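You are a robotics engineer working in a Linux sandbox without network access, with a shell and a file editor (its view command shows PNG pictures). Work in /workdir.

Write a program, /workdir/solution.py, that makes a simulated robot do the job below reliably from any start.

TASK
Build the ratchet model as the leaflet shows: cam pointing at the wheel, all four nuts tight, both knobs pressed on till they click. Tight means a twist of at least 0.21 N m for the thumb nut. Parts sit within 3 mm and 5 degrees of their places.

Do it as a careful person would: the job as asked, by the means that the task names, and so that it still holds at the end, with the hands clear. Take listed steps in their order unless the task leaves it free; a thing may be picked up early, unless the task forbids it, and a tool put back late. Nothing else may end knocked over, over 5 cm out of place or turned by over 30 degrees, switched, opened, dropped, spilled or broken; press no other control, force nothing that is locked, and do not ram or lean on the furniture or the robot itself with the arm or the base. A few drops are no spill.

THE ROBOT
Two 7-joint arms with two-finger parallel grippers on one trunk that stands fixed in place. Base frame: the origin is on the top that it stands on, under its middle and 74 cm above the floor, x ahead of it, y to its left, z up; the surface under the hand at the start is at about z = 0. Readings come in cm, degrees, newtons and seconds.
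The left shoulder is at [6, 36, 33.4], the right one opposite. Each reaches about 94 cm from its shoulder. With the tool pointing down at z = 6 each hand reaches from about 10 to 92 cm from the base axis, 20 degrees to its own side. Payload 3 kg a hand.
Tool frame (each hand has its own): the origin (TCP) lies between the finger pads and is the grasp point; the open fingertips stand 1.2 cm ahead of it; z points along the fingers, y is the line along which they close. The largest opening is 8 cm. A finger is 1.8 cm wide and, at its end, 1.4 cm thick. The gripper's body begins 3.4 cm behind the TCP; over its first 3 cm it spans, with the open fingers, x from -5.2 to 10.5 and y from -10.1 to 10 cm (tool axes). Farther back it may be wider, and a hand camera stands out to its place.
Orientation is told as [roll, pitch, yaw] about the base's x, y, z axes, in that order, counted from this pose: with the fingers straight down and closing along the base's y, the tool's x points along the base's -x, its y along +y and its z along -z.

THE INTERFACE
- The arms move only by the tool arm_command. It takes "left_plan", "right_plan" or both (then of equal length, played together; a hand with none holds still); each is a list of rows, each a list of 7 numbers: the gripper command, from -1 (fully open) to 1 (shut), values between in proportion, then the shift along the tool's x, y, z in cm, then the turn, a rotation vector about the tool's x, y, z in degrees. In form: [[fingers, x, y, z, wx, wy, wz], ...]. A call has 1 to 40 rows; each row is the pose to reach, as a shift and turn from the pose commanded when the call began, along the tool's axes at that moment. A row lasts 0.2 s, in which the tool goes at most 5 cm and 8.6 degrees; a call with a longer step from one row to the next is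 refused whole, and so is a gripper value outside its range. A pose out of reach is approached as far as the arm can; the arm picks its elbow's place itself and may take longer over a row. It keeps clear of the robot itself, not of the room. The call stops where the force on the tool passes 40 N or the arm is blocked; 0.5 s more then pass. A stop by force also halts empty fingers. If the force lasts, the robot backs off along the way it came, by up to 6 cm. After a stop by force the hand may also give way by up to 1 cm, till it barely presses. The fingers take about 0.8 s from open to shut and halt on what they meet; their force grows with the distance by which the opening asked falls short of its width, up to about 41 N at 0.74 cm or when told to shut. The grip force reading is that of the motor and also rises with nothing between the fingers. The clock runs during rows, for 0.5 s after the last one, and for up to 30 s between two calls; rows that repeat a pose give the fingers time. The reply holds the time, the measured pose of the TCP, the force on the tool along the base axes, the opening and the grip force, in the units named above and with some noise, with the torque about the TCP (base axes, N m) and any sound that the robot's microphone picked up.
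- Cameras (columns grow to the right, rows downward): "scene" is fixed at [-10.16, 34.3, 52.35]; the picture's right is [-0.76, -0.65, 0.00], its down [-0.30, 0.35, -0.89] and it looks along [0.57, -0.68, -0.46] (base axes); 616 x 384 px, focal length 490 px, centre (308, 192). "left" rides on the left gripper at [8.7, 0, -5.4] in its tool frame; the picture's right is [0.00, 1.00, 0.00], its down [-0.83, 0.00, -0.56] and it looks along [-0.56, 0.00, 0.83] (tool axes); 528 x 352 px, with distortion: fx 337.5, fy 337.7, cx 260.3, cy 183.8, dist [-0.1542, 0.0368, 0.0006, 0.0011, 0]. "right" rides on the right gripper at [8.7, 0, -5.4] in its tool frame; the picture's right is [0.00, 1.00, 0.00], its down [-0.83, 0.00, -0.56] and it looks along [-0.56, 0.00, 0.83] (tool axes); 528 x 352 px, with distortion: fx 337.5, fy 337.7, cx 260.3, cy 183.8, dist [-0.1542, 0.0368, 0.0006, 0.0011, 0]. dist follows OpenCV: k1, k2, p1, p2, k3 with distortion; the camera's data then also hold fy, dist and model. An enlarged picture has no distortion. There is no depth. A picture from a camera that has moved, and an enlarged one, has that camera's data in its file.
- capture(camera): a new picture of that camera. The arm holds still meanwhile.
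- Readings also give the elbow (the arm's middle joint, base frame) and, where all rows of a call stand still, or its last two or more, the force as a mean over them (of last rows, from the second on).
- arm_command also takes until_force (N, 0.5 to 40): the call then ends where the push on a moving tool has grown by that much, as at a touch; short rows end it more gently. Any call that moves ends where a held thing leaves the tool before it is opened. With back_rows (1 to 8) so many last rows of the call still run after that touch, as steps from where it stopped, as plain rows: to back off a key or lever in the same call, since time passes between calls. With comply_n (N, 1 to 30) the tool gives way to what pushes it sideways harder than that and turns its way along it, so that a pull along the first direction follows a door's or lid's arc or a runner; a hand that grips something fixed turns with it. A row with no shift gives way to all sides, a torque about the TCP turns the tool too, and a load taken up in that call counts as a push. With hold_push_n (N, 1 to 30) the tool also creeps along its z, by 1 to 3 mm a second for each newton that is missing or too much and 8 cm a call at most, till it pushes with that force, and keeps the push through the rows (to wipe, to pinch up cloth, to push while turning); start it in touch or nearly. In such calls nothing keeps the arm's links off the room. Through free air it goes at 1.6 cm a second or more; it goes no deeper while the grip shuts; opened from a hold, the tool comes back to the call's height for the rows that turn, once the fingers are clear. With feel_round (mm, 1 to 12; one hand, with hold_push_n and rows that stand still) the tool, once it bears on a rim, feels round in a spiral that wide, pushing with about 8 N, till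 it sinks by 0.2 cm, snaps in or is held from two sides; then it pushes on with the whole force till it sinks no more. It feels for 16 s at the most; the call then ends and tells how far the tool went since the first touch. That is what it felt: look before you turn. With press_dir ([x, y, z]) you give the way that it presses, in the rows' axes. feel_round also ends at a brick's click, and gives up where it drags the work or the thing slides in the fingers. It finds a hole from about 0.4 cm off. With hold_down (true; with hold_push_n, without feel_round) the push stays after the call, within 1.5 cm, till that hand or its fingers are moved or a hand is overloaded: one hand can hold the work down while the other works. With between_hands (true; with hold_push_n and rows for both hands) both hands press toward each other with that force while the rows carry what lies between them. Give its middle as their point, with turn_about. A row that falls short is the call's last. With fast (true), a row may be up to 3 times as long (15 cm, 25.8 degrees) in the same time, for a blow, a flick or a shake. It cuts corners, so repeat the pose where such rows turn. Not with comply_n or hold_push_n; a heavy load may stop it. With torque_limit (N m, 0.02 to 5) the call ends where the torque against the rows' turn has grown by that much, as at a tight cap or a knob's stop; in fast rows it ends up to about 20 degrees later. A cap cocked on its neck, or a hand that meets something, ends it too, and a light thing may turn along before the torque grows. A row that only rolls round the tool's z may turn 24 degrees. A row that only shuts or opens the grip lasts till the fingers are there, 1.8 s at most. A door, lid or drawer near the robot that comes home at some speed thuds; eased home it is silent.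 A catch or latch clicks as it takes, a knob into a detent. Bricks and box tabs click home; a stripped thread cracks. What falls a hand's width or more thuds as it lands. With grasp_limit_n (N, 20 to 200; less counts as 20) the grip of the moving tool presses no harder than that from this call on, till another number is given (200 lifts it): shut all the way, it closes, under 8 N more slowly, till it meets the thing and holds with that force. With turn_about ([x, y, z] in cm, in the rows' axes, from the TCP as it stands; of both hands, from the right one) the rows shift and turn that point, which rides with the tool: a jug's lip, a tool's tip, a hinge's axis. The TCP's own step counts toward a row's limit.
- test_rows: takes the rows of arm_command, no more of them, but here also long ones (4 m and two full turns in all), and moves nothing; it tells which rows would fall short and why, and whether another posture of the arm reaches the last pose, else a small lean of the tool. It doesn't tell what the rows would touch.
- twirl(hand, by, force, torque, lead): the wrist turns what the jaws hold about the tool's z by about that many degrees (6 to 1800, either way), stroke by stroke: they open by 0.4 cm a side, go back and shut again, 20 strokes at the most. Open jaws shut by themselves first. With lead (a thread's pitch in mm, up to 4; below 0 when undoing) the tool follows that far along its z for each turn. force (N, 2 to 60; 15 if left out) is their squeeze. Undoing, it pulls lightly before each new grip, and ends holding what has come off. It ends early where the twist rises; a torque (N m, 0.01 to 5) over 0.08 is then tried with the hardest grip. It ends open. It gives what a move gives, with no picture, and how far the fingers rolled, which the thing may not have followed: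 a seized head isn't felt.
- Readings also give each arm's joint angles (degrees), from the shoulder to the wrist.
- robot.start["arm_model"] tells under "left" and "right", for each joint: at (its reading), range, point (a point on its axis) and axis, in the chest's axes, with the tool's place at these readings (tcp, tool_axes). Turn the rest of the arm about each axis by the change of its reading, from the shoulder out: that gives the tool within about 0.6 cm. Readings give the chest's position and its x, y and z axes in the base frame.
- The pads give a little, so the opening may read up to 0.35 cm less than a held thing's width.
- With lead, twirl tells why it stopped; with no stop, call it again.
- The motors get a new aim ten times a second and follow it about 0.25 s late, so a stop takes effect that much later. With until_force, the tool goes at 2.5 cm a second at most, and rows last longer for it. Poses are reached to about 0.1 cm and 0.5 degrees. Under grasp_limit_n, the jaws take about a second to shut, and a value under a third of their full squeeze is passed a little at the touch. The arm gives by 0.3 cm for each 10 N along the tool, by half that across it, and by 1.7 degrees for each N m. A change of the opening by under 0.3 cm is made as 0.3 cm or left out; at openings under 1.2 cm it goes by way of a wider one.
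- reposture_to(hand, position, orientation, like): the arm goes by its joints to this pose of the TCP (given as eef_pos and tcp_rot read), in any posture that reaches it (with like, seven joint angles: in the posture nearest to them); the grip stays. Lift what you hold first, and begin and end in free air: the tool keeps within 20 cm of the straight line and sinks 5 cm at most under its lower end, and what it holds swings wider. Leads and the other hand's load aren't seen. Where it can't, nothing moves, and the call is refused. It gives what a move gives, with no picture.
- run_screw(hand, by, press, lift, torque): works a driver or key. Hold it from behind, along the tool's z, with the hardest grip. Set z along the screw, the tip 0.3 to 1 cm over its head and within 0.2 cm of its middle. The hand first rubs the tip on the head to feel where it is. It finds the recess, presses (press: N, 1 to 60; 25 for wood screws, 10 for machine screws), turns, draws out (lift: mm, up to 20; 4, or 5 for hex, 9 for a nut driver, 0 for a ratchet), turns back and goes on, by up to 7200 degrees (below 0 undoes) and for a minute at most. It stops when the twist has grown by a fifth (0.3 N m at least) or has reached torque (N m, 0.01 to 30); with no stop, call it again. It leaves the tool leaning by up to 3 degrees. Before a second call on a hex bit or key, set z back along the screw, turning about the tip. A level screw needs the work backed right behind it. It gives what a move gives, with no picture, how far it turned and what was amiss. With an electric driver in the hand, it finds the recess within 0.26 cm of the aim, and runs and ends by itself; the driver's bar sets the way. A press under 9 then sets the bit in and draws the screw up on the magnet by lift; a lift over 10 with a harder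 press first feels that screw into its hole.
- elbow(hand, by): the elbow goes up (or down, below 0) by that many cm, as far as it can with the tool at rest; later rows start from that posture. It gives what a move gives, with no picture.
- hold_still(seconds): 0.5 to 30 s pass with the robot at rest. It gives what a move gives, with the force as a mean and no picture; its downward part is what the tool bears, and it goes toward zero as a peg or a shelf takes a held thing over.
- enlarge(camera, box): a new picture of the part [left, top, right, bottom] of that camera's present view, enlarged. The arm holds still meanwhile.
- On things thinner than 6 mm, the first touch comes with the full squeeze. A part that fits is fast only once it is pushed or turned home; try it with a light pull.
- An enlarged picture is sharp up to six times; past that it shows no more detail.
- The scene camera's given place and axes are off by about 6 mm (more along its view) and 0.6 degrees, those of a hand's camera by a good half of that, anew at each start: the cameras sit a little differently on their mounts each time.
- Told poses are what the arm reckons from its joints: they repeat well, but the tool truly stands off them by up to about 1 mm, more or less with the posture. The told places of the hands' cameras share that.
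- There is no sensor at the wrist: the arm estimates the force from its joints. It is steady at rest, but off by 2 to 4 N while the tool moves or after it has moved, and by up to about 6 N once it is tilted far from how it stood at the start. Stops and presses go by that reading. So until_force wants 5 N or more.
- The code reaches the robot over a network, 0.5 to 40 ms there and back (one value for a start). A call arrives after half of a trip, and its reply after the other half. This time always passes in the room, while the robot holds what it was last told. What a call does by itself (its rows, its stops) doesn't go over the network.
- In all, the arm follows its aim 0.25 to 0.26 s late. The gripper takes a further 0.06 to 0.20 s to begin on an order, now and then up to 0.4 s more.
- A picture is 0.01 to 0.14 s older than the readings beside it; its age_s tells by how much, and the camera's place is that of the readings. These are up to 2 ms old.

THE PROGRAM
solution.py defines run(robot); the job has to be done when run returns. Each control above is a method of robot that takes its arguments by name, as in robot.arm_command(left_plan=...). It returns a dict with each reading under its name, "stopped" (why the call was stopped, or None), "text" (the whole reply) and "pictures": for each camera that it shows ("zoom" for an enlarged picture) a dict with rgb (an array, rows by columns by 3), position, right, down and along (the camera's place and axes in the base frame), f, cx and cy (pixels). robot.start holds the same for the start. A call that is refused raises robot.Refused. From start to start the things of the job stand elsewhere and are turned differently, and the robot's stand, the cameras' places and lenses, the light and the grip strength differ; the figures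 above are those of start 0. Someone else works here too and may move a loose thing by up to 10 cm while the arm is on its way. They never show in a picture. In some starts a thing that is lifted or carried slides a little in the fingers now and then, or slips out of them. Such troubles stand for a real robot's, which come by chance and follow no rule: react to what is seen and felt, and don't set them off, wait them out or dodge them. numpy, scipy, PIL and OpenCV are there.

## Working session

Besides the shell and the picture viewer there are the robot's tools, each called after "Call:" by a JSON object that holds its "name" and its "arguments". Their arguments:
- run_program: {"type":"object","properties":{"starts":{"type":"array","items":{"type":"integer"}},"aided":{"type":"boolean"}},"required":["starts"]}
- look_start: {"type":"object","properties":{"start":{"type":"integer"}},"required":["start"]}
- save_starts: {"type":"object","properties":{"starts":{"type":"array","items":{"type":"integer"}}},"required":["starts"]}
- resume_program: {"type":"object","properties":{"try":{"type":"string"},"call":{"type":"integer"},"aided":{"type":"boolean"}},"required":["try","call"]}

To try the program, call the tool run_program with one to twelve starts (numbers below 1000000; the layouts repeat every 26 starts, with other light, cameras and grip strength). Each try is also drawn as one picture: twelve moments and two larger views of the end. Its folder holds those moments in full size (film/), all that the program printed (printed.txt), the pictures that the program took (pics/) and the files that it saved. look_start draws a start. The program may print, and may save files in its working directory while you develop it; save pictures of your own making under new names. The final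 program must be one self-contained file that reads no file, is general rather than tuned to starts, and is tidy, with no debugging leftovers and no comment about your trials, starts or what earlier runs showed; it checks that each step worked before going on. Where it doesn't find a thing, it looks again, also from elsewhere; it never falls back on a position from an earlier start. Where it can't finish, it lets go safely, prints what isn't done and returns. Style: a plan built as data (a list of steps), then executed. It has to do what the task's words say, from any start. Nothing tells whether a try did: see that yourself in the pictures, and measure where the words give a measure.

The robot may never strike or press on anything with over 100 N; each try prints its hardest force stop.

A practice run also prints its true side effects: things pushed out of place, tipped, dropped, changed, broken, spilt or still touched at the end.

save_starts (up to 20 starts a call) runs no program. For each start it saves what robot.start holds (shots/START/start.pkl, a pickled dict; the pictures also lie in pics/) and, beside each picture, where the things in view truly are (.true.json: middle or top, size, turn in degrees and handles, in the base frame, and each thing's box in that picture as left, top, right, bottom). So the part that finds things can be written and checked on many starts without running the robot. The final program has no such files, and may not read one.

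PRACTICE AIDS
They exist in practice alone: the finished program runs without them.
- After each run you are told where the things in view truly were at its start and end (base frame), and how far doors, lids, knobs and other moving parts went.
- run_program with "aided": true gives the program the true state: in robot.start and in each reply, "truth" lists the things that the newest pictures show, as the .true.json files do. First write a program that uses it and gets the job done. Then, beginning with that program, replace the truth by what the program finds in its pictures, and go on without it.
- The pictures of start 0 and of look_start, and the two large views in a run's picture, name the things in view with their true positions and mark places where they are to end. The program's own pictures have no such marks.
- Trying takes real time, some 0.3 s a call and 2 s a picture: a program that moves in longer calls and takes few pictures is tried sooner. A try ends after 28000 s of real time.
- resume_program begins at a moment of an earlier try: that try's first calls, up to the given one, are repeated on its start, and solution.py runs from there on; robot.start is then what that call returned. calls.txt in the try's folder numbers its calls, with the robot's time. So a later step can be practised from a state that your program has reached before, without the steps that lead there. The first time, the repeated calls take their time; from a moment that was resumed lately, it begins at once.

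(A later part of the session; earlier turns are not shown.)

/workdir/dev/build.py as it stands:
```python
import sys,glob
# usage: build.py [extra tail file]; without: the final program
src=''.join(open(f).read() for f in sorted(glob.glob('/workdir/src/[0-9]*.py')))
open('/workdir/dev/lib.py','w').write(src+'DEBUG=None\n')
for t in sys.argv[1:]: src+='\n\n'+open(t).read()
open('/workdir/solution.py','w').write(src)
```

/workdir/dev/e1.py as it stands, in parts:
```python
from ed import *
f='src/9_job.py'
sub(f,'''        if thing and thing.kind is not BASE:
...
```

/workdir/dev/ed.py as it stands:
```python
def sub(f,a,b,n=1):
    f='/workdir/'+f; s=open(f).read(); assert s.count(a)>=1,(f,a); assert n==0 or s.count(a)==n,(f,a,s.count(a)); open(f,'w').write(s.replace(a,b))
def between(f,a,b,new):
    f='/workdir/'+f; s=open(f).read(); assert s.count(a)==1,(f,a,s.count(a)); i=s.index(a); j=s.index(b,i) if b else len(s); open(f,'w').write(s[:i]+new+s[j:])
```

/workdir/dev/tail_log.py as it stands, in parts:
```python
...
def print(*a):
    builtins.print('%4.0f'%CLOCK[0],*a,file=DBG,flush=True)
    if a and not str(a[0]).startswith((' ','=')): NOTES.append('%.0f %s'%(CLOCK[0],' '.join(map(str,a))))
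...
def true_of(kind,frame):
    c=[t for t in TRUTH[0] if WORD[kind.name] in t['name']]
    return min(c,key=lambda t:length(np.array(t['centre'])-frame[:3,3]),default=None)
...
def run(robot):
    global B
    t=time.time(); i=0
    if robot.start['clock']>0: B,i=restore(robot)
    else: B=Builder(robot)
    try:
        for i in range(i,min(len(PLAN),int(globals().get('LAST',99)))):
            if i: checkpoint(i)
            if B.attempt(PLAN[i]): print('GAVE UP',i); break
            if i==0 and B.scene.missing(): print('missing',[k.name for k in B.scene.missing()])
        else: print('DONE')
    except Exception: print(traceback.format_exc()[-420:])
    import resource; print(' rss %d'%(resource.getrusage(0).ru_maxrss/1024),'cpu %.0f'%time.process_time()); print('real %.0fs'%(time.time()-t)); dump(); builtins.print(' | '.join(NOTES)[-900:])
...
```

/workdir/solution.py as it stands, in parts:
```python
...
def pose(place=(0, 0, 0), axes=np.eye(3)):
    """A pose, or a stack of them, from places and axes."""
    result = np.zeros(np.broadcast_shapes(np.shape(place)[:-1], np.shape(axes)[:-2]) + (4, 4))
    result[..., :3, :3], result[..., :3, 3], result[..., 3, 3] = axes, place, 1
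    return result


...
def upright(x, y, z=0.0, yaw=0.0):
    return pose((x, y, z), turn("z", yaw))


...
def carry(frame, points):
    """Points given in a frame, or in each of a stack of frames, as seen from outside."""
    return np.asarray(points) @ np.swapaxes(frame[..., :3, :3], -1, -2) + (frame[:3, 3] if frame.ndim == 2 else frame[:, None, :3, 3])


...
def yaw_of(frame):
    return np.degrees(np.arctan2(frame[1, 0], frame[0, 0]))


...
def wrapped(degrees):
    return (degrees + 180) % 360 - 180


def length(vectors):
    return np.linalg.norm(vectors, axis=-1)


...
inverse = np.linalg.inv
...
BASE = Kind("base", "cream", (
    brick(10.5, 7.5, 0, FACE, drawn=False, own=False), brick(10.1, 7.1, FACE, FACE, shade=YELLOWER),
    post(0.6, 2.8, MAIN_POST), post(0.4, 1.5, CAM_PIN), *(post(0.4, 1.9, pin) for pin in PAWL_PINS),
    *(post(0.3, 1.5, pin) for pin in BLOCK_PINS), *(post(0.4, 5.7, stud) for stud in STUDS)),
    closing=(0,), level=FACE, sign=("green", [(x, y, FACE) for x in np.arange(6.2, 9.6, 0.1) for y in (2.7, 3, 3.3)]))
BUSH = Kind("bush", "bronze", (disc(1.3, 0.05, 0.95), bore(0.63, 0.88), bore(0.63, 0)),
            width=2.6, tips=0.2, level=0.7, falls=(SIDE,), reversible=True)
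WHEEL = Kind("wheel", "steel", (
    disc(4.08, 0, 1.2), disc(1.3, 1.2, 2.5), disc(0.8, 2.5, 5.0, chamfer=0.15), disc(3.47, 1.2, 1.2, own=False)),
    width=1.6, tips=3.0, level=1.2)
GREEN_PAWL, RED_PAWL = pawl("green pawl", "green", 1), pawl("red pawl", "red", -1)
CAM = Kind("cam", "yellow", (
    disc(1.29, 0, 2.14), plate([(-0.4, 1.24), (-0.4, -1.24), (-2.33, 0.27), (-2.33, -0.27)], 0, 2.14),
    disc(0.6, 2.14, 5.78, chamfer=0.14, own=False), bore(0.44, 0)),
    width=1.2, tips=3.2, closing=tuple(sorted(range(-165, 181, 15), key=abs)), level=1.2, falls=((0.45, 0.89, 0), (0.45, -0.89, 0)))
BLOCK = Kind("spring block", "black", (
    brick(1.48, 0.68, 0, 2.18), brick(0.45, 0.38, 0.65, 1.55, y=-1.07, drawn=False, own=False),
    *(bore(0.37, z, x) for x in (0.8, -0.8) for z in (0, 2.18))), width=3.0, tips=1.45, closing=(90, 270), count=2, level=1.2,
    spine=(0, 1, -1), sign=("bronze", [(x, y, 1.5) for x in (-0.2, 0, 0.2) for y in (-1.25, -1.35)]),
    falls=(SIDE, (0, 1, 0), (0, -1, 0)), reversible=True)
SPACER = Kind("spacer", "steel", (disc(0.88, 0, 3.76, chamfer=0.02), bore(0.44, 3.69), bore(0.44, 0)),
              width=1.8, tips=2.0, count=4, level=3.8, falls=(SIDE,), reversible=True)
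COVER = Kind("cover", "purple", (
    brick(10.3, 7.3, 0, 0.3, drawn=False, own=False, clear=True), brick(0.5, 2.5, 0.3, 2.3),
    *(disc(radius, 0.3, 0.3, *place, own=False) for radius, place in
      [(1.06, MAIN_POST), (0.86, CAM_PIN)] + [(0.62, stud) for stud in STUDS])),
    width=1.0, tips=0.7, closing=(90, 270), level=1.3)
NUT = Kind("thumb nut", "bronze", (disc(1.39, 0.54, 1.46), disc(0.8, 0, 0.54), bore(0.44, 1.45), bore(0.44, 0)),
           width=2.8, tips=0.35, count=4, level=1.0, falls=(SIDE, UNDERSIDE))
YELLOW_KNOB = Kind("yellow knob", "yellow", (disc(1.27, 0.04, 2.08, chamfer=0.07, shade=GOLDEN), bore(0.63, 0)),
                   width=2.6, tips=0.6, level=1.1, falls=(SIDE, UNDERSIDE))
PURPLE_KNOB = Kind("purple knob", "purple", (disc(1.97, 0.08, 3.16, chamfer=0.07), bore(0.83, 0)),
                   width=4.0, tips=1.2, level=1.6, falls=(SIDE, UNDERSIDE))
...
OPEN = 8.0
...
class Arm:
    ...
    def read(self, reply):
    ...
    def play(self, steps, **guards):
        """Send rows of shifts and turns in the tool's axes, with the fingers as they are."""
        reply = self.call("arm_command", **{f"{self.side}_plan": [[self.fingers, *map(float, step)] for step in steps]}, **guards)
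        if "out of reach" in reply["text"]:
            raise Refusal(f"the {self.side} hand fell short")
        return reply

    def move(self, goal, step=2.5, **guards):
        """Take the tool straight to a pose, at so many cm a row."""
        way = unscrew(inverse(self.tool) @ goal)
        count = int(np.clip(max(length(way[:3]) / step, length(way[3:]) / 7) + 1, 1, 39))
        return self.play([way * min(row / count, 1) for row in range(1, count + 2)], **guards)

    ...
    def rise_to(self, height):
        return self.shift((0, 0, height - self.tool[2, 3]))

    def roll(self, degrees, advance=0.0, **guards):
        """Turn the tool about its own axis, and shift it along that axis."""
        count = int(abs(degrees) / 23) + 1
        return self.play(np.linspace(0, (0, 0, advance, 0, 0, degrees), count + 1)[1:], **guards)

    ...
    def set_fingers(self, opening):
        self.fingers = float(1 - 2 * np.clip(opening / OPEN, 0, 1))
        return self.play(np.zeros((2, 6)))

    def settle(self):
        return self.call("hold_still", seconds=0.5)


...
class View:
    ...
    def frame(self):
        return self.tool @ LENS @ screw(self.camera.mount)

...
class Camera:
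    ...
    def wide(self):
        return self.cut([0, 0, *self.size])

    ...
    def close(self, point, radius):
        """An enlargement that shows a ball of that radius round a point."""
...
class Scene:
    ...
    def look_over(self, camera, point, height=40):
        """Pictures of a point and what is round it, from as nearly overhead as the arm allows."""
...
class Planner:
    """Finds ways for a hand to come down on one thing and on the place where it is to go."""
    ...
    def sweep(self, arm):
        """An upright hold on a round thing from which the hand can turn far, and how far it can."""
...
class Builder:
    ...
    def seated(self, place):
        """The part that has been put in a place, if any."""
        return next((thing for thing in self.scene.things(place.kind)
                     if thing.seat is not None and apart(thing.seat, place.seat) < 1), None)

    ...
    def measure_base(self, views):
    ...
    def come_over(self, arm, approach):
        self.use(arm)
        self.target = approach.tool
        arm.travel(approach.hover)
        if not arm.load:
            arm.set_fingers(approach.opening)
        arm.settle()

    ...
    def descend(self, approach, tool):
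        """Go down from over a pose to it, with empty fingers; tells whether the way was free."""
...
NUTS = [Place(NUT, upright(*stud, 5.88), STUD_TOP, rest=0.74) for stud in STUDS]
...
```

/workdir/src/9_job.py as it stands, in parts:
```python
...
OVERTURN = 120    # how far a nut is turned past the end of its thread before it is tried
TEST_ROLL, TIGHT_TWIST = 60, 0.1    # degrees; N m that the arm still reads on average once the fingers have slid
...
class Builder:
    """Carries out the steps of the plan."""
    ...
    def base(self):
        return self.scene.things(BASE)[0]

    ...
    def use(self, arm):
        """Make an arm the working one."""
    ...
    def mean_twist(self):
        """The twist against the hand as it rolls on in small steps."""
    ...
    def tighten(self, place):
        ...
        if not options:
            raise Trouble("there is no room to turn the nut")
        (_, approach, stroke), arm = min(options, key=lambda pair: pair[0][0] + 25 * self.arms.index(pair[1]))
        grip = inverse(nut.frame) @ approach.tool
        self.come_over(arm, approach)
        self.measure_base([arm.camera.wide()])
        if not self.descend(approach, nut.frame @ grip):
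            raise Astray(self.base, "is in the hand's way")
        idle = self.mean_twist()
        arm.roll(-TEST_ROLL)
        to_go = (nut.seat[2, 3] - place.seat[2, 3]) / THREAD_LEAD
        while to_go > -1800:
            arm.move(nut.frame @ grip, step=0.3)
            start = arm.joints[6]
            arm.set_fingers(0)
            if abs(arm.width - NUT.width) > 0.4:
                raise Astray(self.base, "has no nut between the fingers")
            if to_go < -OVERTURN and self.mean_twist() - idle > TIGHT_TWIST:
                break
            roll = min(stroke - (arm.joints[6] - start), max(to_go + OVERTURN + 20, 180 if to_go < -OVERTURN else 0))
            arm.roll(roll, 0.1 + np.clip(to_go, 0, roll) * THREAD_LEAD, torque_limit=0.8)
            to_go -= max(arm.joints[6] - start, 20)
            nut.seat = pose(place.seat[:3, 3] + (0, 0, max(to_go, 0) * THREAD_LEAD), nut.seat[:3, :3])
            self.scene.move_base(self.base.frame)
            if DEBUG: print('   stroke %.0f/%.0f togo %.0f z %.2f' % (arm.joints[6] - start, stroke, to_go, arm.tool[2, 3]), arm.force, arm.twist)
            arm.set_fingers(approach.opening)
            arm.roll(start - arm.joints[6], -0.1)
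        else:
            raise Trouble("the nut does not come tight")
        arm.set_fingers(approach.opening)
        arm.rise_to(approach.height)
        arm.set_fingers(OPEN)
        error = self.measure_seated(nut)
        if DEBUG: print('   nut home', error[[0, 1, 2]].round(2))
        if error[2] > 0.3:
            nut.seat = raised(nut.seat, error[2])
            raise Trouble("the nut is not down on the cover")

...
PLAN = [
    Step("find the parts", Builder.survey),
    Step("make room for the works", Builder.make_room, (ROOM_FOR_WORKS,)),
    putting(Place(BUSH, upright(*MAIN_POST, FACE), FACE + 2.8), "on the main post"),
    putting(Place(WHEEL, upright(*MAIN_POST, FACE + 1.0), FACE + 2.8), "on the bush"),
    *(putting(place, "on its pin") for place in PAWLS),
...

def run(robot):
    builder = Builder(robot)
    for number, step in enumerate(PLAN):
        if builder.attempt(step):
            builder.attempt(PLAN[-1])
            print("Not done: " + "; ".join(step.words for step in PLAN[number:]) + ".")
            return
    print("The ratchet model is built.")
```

```bash
cd /workdir; grep -n -A48 "== step 19 " runs/069_start66/dbg.txt | cut -c1-200 | sed -n 2,44p
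```

```text
335-1391    217 base base [ 32.55 -12.13   0.01 -91.07] d [ 0.   -0.01  0.03  0.02] 1.00/0.58 T [32.6, -12.1, 3.7] -91.0 t0
336-1409    twists -0.036 [-0.05  0.01 -0.06 -0.07 -0.06  0.01  0.05  0.01  0.03  0.    0.02 -0.04 -0.03 -0.08 -0.09 -0.1  -0.06 -0.09 -0.06 -0.07]
337-1415    stroke 255/296 togo 1876 z 8.10 [-0.7 -0.5  2.8] -0.08
338-1426    stroke 246/296 togo 1630 z 7.99 [ 0.2 -0.3  2.7] -0.09
339-1437    stroke 245/296 togo 1385 z 7.99 [-1.4 -1.2  4.7] -0.13
340-1447    stroke 244/296 togo 1141 z 7.84 [-1.7  1.2  3. ] -0.1
341-1458    stroke 244/296 togo 897 z 7.71 [-4.1 -2.1  2.6] 0.0
342-1468    stroke 245/296 togo 652 z 7.71 [-1.9  0.3  2.1] -0.02
343-1479    stroke 242/296 togo 409 z 7.58 [-0.7  0.   1.7] -0.06
344-1490    stroke 243/296 togo 166 z 7.42 [-0.2 -1.4  2.7] -0.08
345-1502    stroke 243/296 togo -77 z 7.42 [-2.9 -5.2  4.4] 0.09
346-1512    stroke 46/296 togo -123 z 7.43 [-4.5  0.3  5.8] 0.04
347-1532    twists 0.024 [ 0.1   0.07  0.02 -0.03  0.09  0.13 -0.01  0.04  0.02 -0.18 -0.08 -0.05  0.05  0.03  0.   -0.04  0.    0.17  0.06  0.08]
348-1534    STOP stopped in row 5 (right hand): the force on the tool passed its limit at 40 N (the readings are from after the
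349-1534    STOP stopped in row 5 (right hand): the force on the tool passed its limit at 40 N (the readings are from after the
350-1534    stroke 104/296 togo -227 z 7.42 [-3.  -0.7 -1.1] -0.22
351-1554    twists 0.038 [ 0.2   0.06  0.04 -0.04 -0.04  0.09  0.23  0.07  0.08 -0.06  0.08  0.13  0.2   0.02 -0.13 -0.15  0.03  0.03  0.01 -0.1 ]
352-1556    stroke 186/296 togo -414 z 7.33 [-5.1 -1.5 -1.9] -0.05
353-1578    twists 0.042 [ 0.14  0.03 -0.04 -0.07  0.02  0.08  0.1  -0.07  0.02  0.05 -0.1   0.1   0.15  0.08  0.09 -0.03  0.1   0.05  0.08  0.07]
354-1581    stroke 185/296 togo -599 z 7.42 [-3.3 -3.7  0.9] 0.02
355-1602    twists 0.025 [ 0.08  0.01  0.1   0.05  0.08  0.15  0.18 -0.12  0.11  0.01  0.01 -0.2   0.07 -0.04 -0.15 -0.05  0.02  0.04  0.13  0.01]
356-1605    stroke 188/296 togo -787 z 7.44 [-2.1 -0.1  0.9] -0.03
357-1627    twists 0.019 [ 0.14  0.07  0.11  0.   -0.03  0.05  0.03  0.08  0.04  0.04 -0.26 -0.06  0.15  0.05 -0.02 -0.14 -0.06  0.    0.13  0.06]
358-1629    stroke 186/296 togo -973 z 7.32 [-6.8  1.3  0.5] 0.21
359-1651    twists 0.026 [ 0.01  0.11  0.12  0.05 -0.05 -0.03 -0.03  0.13  0.06 -0.01 -0.13 -0.15 -0.18  0.05  0.01  0.15  0.08  0.15  0.07  0.1 ]
360-1653    stroke 186/296 togo -1159 z 7.42 [-4.1  0.8 -3.3] -0.16
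361-1675    twists 0.012 [ 0.03  0.    0.1   0.03 -0.02  0.04 -0.02 -0.12  0.06 -0.19 -0.17 -0.08  0.    0.14 -0.06  0.06  0.02  0.1   0.18  0.14]
362-1677    stroke 187/296 togo -1346 z 7.42 [-1.2 -3.4  1.9] 0.13
363-1700    twists 0.006 [-0.02 -0.07  0.06  0.02 -0.09  0.08  0.13  0.04 -0.08 -0.06  0.02  0.02 -0.02  0.14  0.17 -0.16 -0.05  0.07  0.05 -0.13]
364-1702    stroke 187/296 togo -1533 z 7.43 [-2.9 -4.8  2.3] 0.09
365-1725    twists 0.020 [-0.04  0.06 -0.07 -0.06 -0.13  0.08  0.09  0.12  0.04  0.01 -0.08  0.    0.04  0.05  0.03  0.01  0.03  0.06  0.03  0.13]
366-1727    stroke 185/296 togo -1718 z 7.40 [-0.5 -0.7  2.8] 0.19
367-1749    twists 0.027 [-0.04  0.03  0.05  0.01  0.15  0.08  0.08  0.04  0.11 -0.03 -0.08 -0.09 -0.06  0.07  0.09 -0.05  0.07 -0.01 -0.04  0.16]
368-1751    stroke 187/296 togo -1905 z 7.42 [-4.  -2.5  3.2] 0.12
369-1756 tighten nut 2: the nut does not come tight
370-1765    218 findbase base [ 32.55 -12.39   0.03 -92.08] d [-0.01 -0.26  0.02 -1.01] 0.89/0.35 T [32.5, -12.3, 3.7] -92.0 t0
371-1782    219 base base [ 32.48 -12.4    0.02 -92.13] d [-0.06 -0.   -0.01 -0.05] 0.99/0.53 T [32.5, -12.3, 3.7] -92.0 t0
372-1800    twists -0.092 [-0.03  0.   -0.03 -0.1  -0.17 -0.18 -0.09 -0.05 -0.06 -0.1  -0.06 -0.11 -0.14 -0.1  -0.06 -0.02 -0.06 -0.15 -0.19 -0.15]
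373-1806    stroke 120/281 togo -120 z 7.41 [-3.  -0.7  3.6] -0.03
374-1812    stroke 15/281 togo -140 z 7.44 [-7.4 -0.2  2.5] 0.0
375-1832    twists 0.015 [ 0.17  0.19  0.09  0.06 -0.11 -0.13 -0.1  -0.11  0.09  0.12 -0.07  0.05 -0.02  0.03  0.13  0.02  0.01  0.03 -0.14 -0.01]
376-1836    220 base base [ 32.49 -12.41  -0.04 -92.38] d [ 0.01 -0.01 -0.06 -0.24] 1.00/0.59 T [32.5, -12.3, 3.7] -92.0 t0
377-1836    221 placed thumb nut [ 26.12 -21.12   5.88 149.49] d [-0.    0.03  0.03  1.99] 0.97/1.00 T [26.1, -21.1, 6.6] 4.0 t0
```

```bash
cd /workdir/dev; grep -l -i "undo\|twirl" tail_*.py old_job.py; cat tail_x.py | head -40; grep -rl -i "undo" /workdir/runs/*/printed.txt /workdir/runs/*/dbg.txt 2>/dev/null | head; grep -l twirl /workdir/runs/*/calls.txt | head -20
```

```text
def probe(self,place):
    nut=self.seated(place); planner=Planner(self.room,nut)
    (_,approach,stroke),arm=min([(o,a) for a in self.arms[:1] if (o:=planner.sweep(a))],key=lambda p:p[0][0])
    grip=inverse(nut.frame)@approach.tool
    self.come_over(arm,approach); self.measure_base([arm.camera.wide()]); self.descend(approach,nut.frame@grip)
    arm.roll(min(stroke,120)); 
    def series(n):
        t=[]
        for _ in range(n): arm.roll(-1.5); t.append(arm.twist)
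        return np.array(t)
    idle=series(14)
    arm.set_fingers(0); f=arm.settle()[arm.side+'_finger_force']; j=arm.joints[6]
    t=series(40)
    builtins.print('grip',f,'idle %.2f+-%.2f'%(idle.mean(),idle.std()),'turned %.0f'%(arm.joints[6]-j),(t-idle.mean()).reshape(-1,2).mean(1).round(2).tolist())
    arm.set_fingers(approach.opening); arm.rise_to(approach.height)
PLAN[24:]=[Step('probe',probe,(p,)) for p in NUTS]
/workdir/runs/031_start7/calls.txt
/workdir/runs/033_start7/calls.txt
/workdir/runs/034_start7/calls.txt
/workdir/runs/035_start7/calls.txt
/workdir/runs/036_start7/calls.txt
/workdir/runs/037_start7/calls.txt
/workdir/runs/038_start7/calls.txt
```

```bash
cd /workdir/dev; cat > _e.py <<'E'
from ed import *
sub('src/9_job.py',"""        idle = self.mean_twist()
""","""        idle, twists = self.mean_twist(), []
""")
sub('src/9_job.py',"""            if to_go < -OVERTURN and self.mean_twist() - idle > TIGHT_TWIST:
                break
""","""            if to_go < -OVERTURN:
                twists.append(self.mean_twist() - idle)
                if np.mean(twists) > TIGHT_TWIST / np.sqrt(len(twists)):
                    break
""")
sub('src/9_job.py',"""        if error[2] > 0.3:
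            nut.seat""","""        if error[2] > 0.15:
            nut.seat""")
sub('dev/tail_log.py',"""        else: print('DONE')
""","""        else: print('DONE'); endcheck()
""")
sub('dev/tail_log.py',"""def run(robot):
""","""def endcheck():
    if not TRUTH[0]: return
    seen={}; cam=B.arms[0].camera; B.use(B.arms[0]); B.scene.look_over(cam,B.base.frame[:3,3],height=30)
    places=[s.arguments[0] for s in PLAN if s.action is Builder.put]
    for p in [None]+places:
        cam.wide() if p is None else cam.close(carry(B.base.frame@p.seat,p.kind.centre),1)
        for t in TRUTH[0]: seen[t['name'],tuple(t['centre'])]=t
    TRUTH[0]=list(seen.values()); b=true_of(BASE,B.base.frame); F=upright(*b['centre'][:2],0,yaw_of(B.base.frame)); bad=[]; worst=[0,0]
    Z={BUSH:2.1,WHEEL:5.1,GREEN_PAWL:2.7,RED_PAWL:2.7,BLOCK:2.7,CAM:4.5,SPACER:3.5,COVER:6.55,NUT:6.6,PURPLE_KNOB:7.7,YELLOW_KNOB:7.2}
    for p in places:
        c=p.kind.corners; mid=(c.min(0)+c.max(0))/2; want=carry(F@p.seat,mid); t=true_of(p.kind,pose(want))
        if not t: bad.append(p.kind.name+' unseen'); continue
        d=length(np.array(t['centre'][:2])-want[:2]); dz=t['centre'][2]-Z[p.kind]; dy=wrapped(t['yaw']-b['yaw']-yaw_of(p.seat)) if p.kind.closing else 0
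        if t.get('tilt')==180: dy=0
        worst=np.maximum(worst,[d,abs(dy)])
        if d>.3 or abs(dz)>.12 or abs(dy)>3: bad.append('%s d%.2f z%.2f y%.0f t%s'%(p.kind.name,d,dz,dy,t.get('tilt')))
    print('CHECK',bad or 'ok',worst)
def run(robot):
""")
E
python3 _e.py; grep -n "== step 2[3-6]" ../runs/069_start66/dbg.txt; grep -n "0.55" ../runs/069_start66/calls.txt | tail -8; python3 build.py tail_log.py tail_x.py; python3 -c "import ast;ast.parse(open('/workdir/solution.py').read())"
```

```text
428:2074 == step 23 tighten nut 4
449:2225 == step 24 put the yellow knob on its shaft
462:2257 == step 25 press the yellow knob on
467:2270 == step 26 put the purple knob on its shaft
90:90 55.2 s hold_still
470:470 550.4 s arm_command
```

```bash
cd /workdir; awk '$2>2222 && $2<2228' runs/069_start66/calls.txt; grep -n "== step 1[6-9]" runs/069_start66/dbg.txt
```

```text
1743 2222.4 s arm_command
1744 2223.8 s arm_command
1745 2223.8 s enlarge
1746 2223.9 s enlarge
1747 2225.1 s hold_still
273:1065 == step 16 put the thumb nut on stud 1
290:1101 == step 17 tighten nut 1
321:1347 == step 18 put the thumb nut on stud 2
334:1380 == step 19 tighten nut 2
```

Call:
{"name": "resume_program", "arguments": {"try": "069_start66", "call": 1747, "aided": true}}

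```text
start 66: the program ran to its end; ended at 2494 s after 289 calls; force stops 4, the hardest at 50 N; side effects: none; picture: runs/070_start66/film.png
truly, at the start (base frame, cm): ratchet model base middle [32.5, -12.0, 3.7], turned -90.0 degrees; wide bronze bush middle [15.3, 9.9, 0.5], turned 101.0 degrees; toothed ratchet wheel middle [28.1, 11.6, 2.5], turned -106.0 degrees; green model pawl middle [24.8, -35.9, 1.1], turned -141.0 degrees; red model pawl middle [17.4, -25.7, 1.1], turned 135.0 degrees; yellow selector cam middle [12.2, 16.3, 2.9], turned 31.0 degrees; black spring block middle [40.9, -49.9, 1.1], turned 171.0 degrees; cover spacer middle [20.6, -10.0, 1.9], turned -155.0 degrees; cover spacer middle [49.7, -38.1, 1.9], turned -86.0 degrees; cover spacer middle [42.6, -43.8, 1.9], turned 21.0 degrees; cover spacer middle [59.9, -47.3, 1.9], turned -76.0 degrees; clear model cover middle [42.5, 13.0, 1.2], turned -90.0 degrees; thumb nut middle [41.8, -26.9, 0.8], turned -159.0 degrees; thumb nut middle [38.0, -34.4, 0.8], turned -84.0 degrees; thumb nut middle [32.1, -26.7, 0.8], turned -118.0 degrees; thumb nut middle [33.9, -45.4, 0.8], turned 122.0 degrees
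truly, at the end (base frame, cm): ratchet model base middle [32.4, -12.2, 3.7], turned -92.0 degrees; toothed ratchet wheel middle [32.6, -8.4, 5.1], turned 176.0 degrees; green model pawl middle [35.3, -14.9, 2.7], turned -90.0 degrees; red model pawl middle [28.1, -13.8, 3.3], turned -96.0 degrees; yellow selector cam middle [32.3, -14.7, 4.5], turned -84.0 degrees; black spring block middle [37.2, -14.2, 2.7], turned -92.0 degrees; black spring block middle [22.9, -44.3, 1.1], turned 102.0 degrees; cover spacer middle [26.2, -21.0, 3.5], turned 148.0 degrees; cover spacer middle [38.1, -21.4, 3.5], turned -129.0 degrees; cover spacer middle [26.7, -3.1, 3.5], turned 34.0 degrees; cover spacer middle [38.7, -3.5, 3.5], turned -151.0 degrees; clear model cover middle [32.3, -12.2, 6.5], turned -92.0 degrees; thumb nut middle [38.1, -21.4, 6.7], turned -69.0 degrees; thumb nut middle [26.7, -3.0, 6.6], turned 141.0 degrees; thumb nut middle [32.1, -26.7, 0.8], turned -118.0 degrees; thumb nut middle [38.7, -3.4, 6.6], turned 55.0 degrees
grip 25.2 idle -0.12+-0.04 turned -58 [-0.01, -0.06, -0.07, -0.05, -0.08, -0.08, -0.07, 0.0, -0.0, 0.03, -0.01, -0.07, -0.04, -0.03, 0.05, 0.04, 0.03, 0.03, -0.09, -0.09]
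grip 25.5 idle -0.12+-0.02 turned -41 [-0.12, -0.05, -0.06, -0.03, -0.09, -0.07, -0.05, -0.06, -0.13, -0.07, -0.12, -0.09, -0.09, -0.06, -0.08, -0.0, -0.02, -0.08, -0.15, -0.06]
grip 25.4 idle -0.09+-0.04 turned -54 [-0.13, -0.14, -0.08, -0.17, -0.24, -0.26, -0.14, -0.17, -0.09, -0.21, -0.26, -0.31, -0.25, -0.26, -0.1, -0.09, -0.15, -0.23, -0.23, -0.2]
grip 25.0 idle -0.10+-0.05 turned -53 [-0.18, -0.09, -0.12, -0.17, -0.28, -0.28, -0.24, -0.17, -0.06, -0.11, -0.22, -0.38, -0.27, -0.11, -0.15, -0.21, -0.18, -0.19, -0.23, -0.18]
0 restored 069 24 2225.1 2242.2 | 2488 DONE | 2493 CHECK ['red pawl d1.50 z0.60 y-4 t41', 'cam d0.02 z0.00 y8 t0', 'spring block d9.68 z0.00 y-180 t0', 'thumb nut d8.31 z-5.80 y0 t0'] [  9.68 180.  ] | 2493 real 282s
```

```bash
cd /workdir/dev; cat > tail_y.py <<'E'
def probe(self,place):
    nut=self.seated(place); planner=Planner(self.room,nut)
    (_,approach,stroke),arm=min([(o,a) for a in self.arms if (o:=planner.sweep(a))],key=lambda p:p[0][0]+25*self.arms.index(p[1]))
    grip=inverse(nut.frame)@approach.tool
    self.come_over(arm,approach); self.measure_base([arm.camera.wide()]); self.descend(approach,nut.frame@grip)
    j0=arm.joints[6]; out=[]
    for shut in (0,1):
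        res=[]
        for lim in (.1,.15,.2,.25,.3,.35,.4,.5):
            arm.move(nut.frame@grip,step=.3)
            arm.set_fingers(0 if shut else approach.opening); f=arm.settle()[arm.side+'_finger_force']
            if shut and f>28: break
            j=arm.joints[6]; r=arm.play(np.linspace(0,(0,0,0,0,0,40),9)[1:],torque_limit=lim)
            res.append('%.2f:%s%.0f'%(lim,'S' if r['stopped'] else '-',arm.joints[6]-j))
            arm.set_fingers(approach.opening); arm.roll(j0-arm.joints[6])
        print('  PROBE shut',shut,'grip',f,' '.join(res))
    arm.rise_to(approach.height); arm.set_fingers(OPEN)
_endcheck=endcheck
def endcheck():
    _endcheck()
    if os.getcwd().split('start')[-1] in ('51','66'):
        for p in NUTS[2:]: probe(B,p)
E
python3 build.py tail_log.py tail_y.py; python3 -c "import ast;ast.parse(open('/workdir/solution.py').read())"
```

```text
(no output)
```

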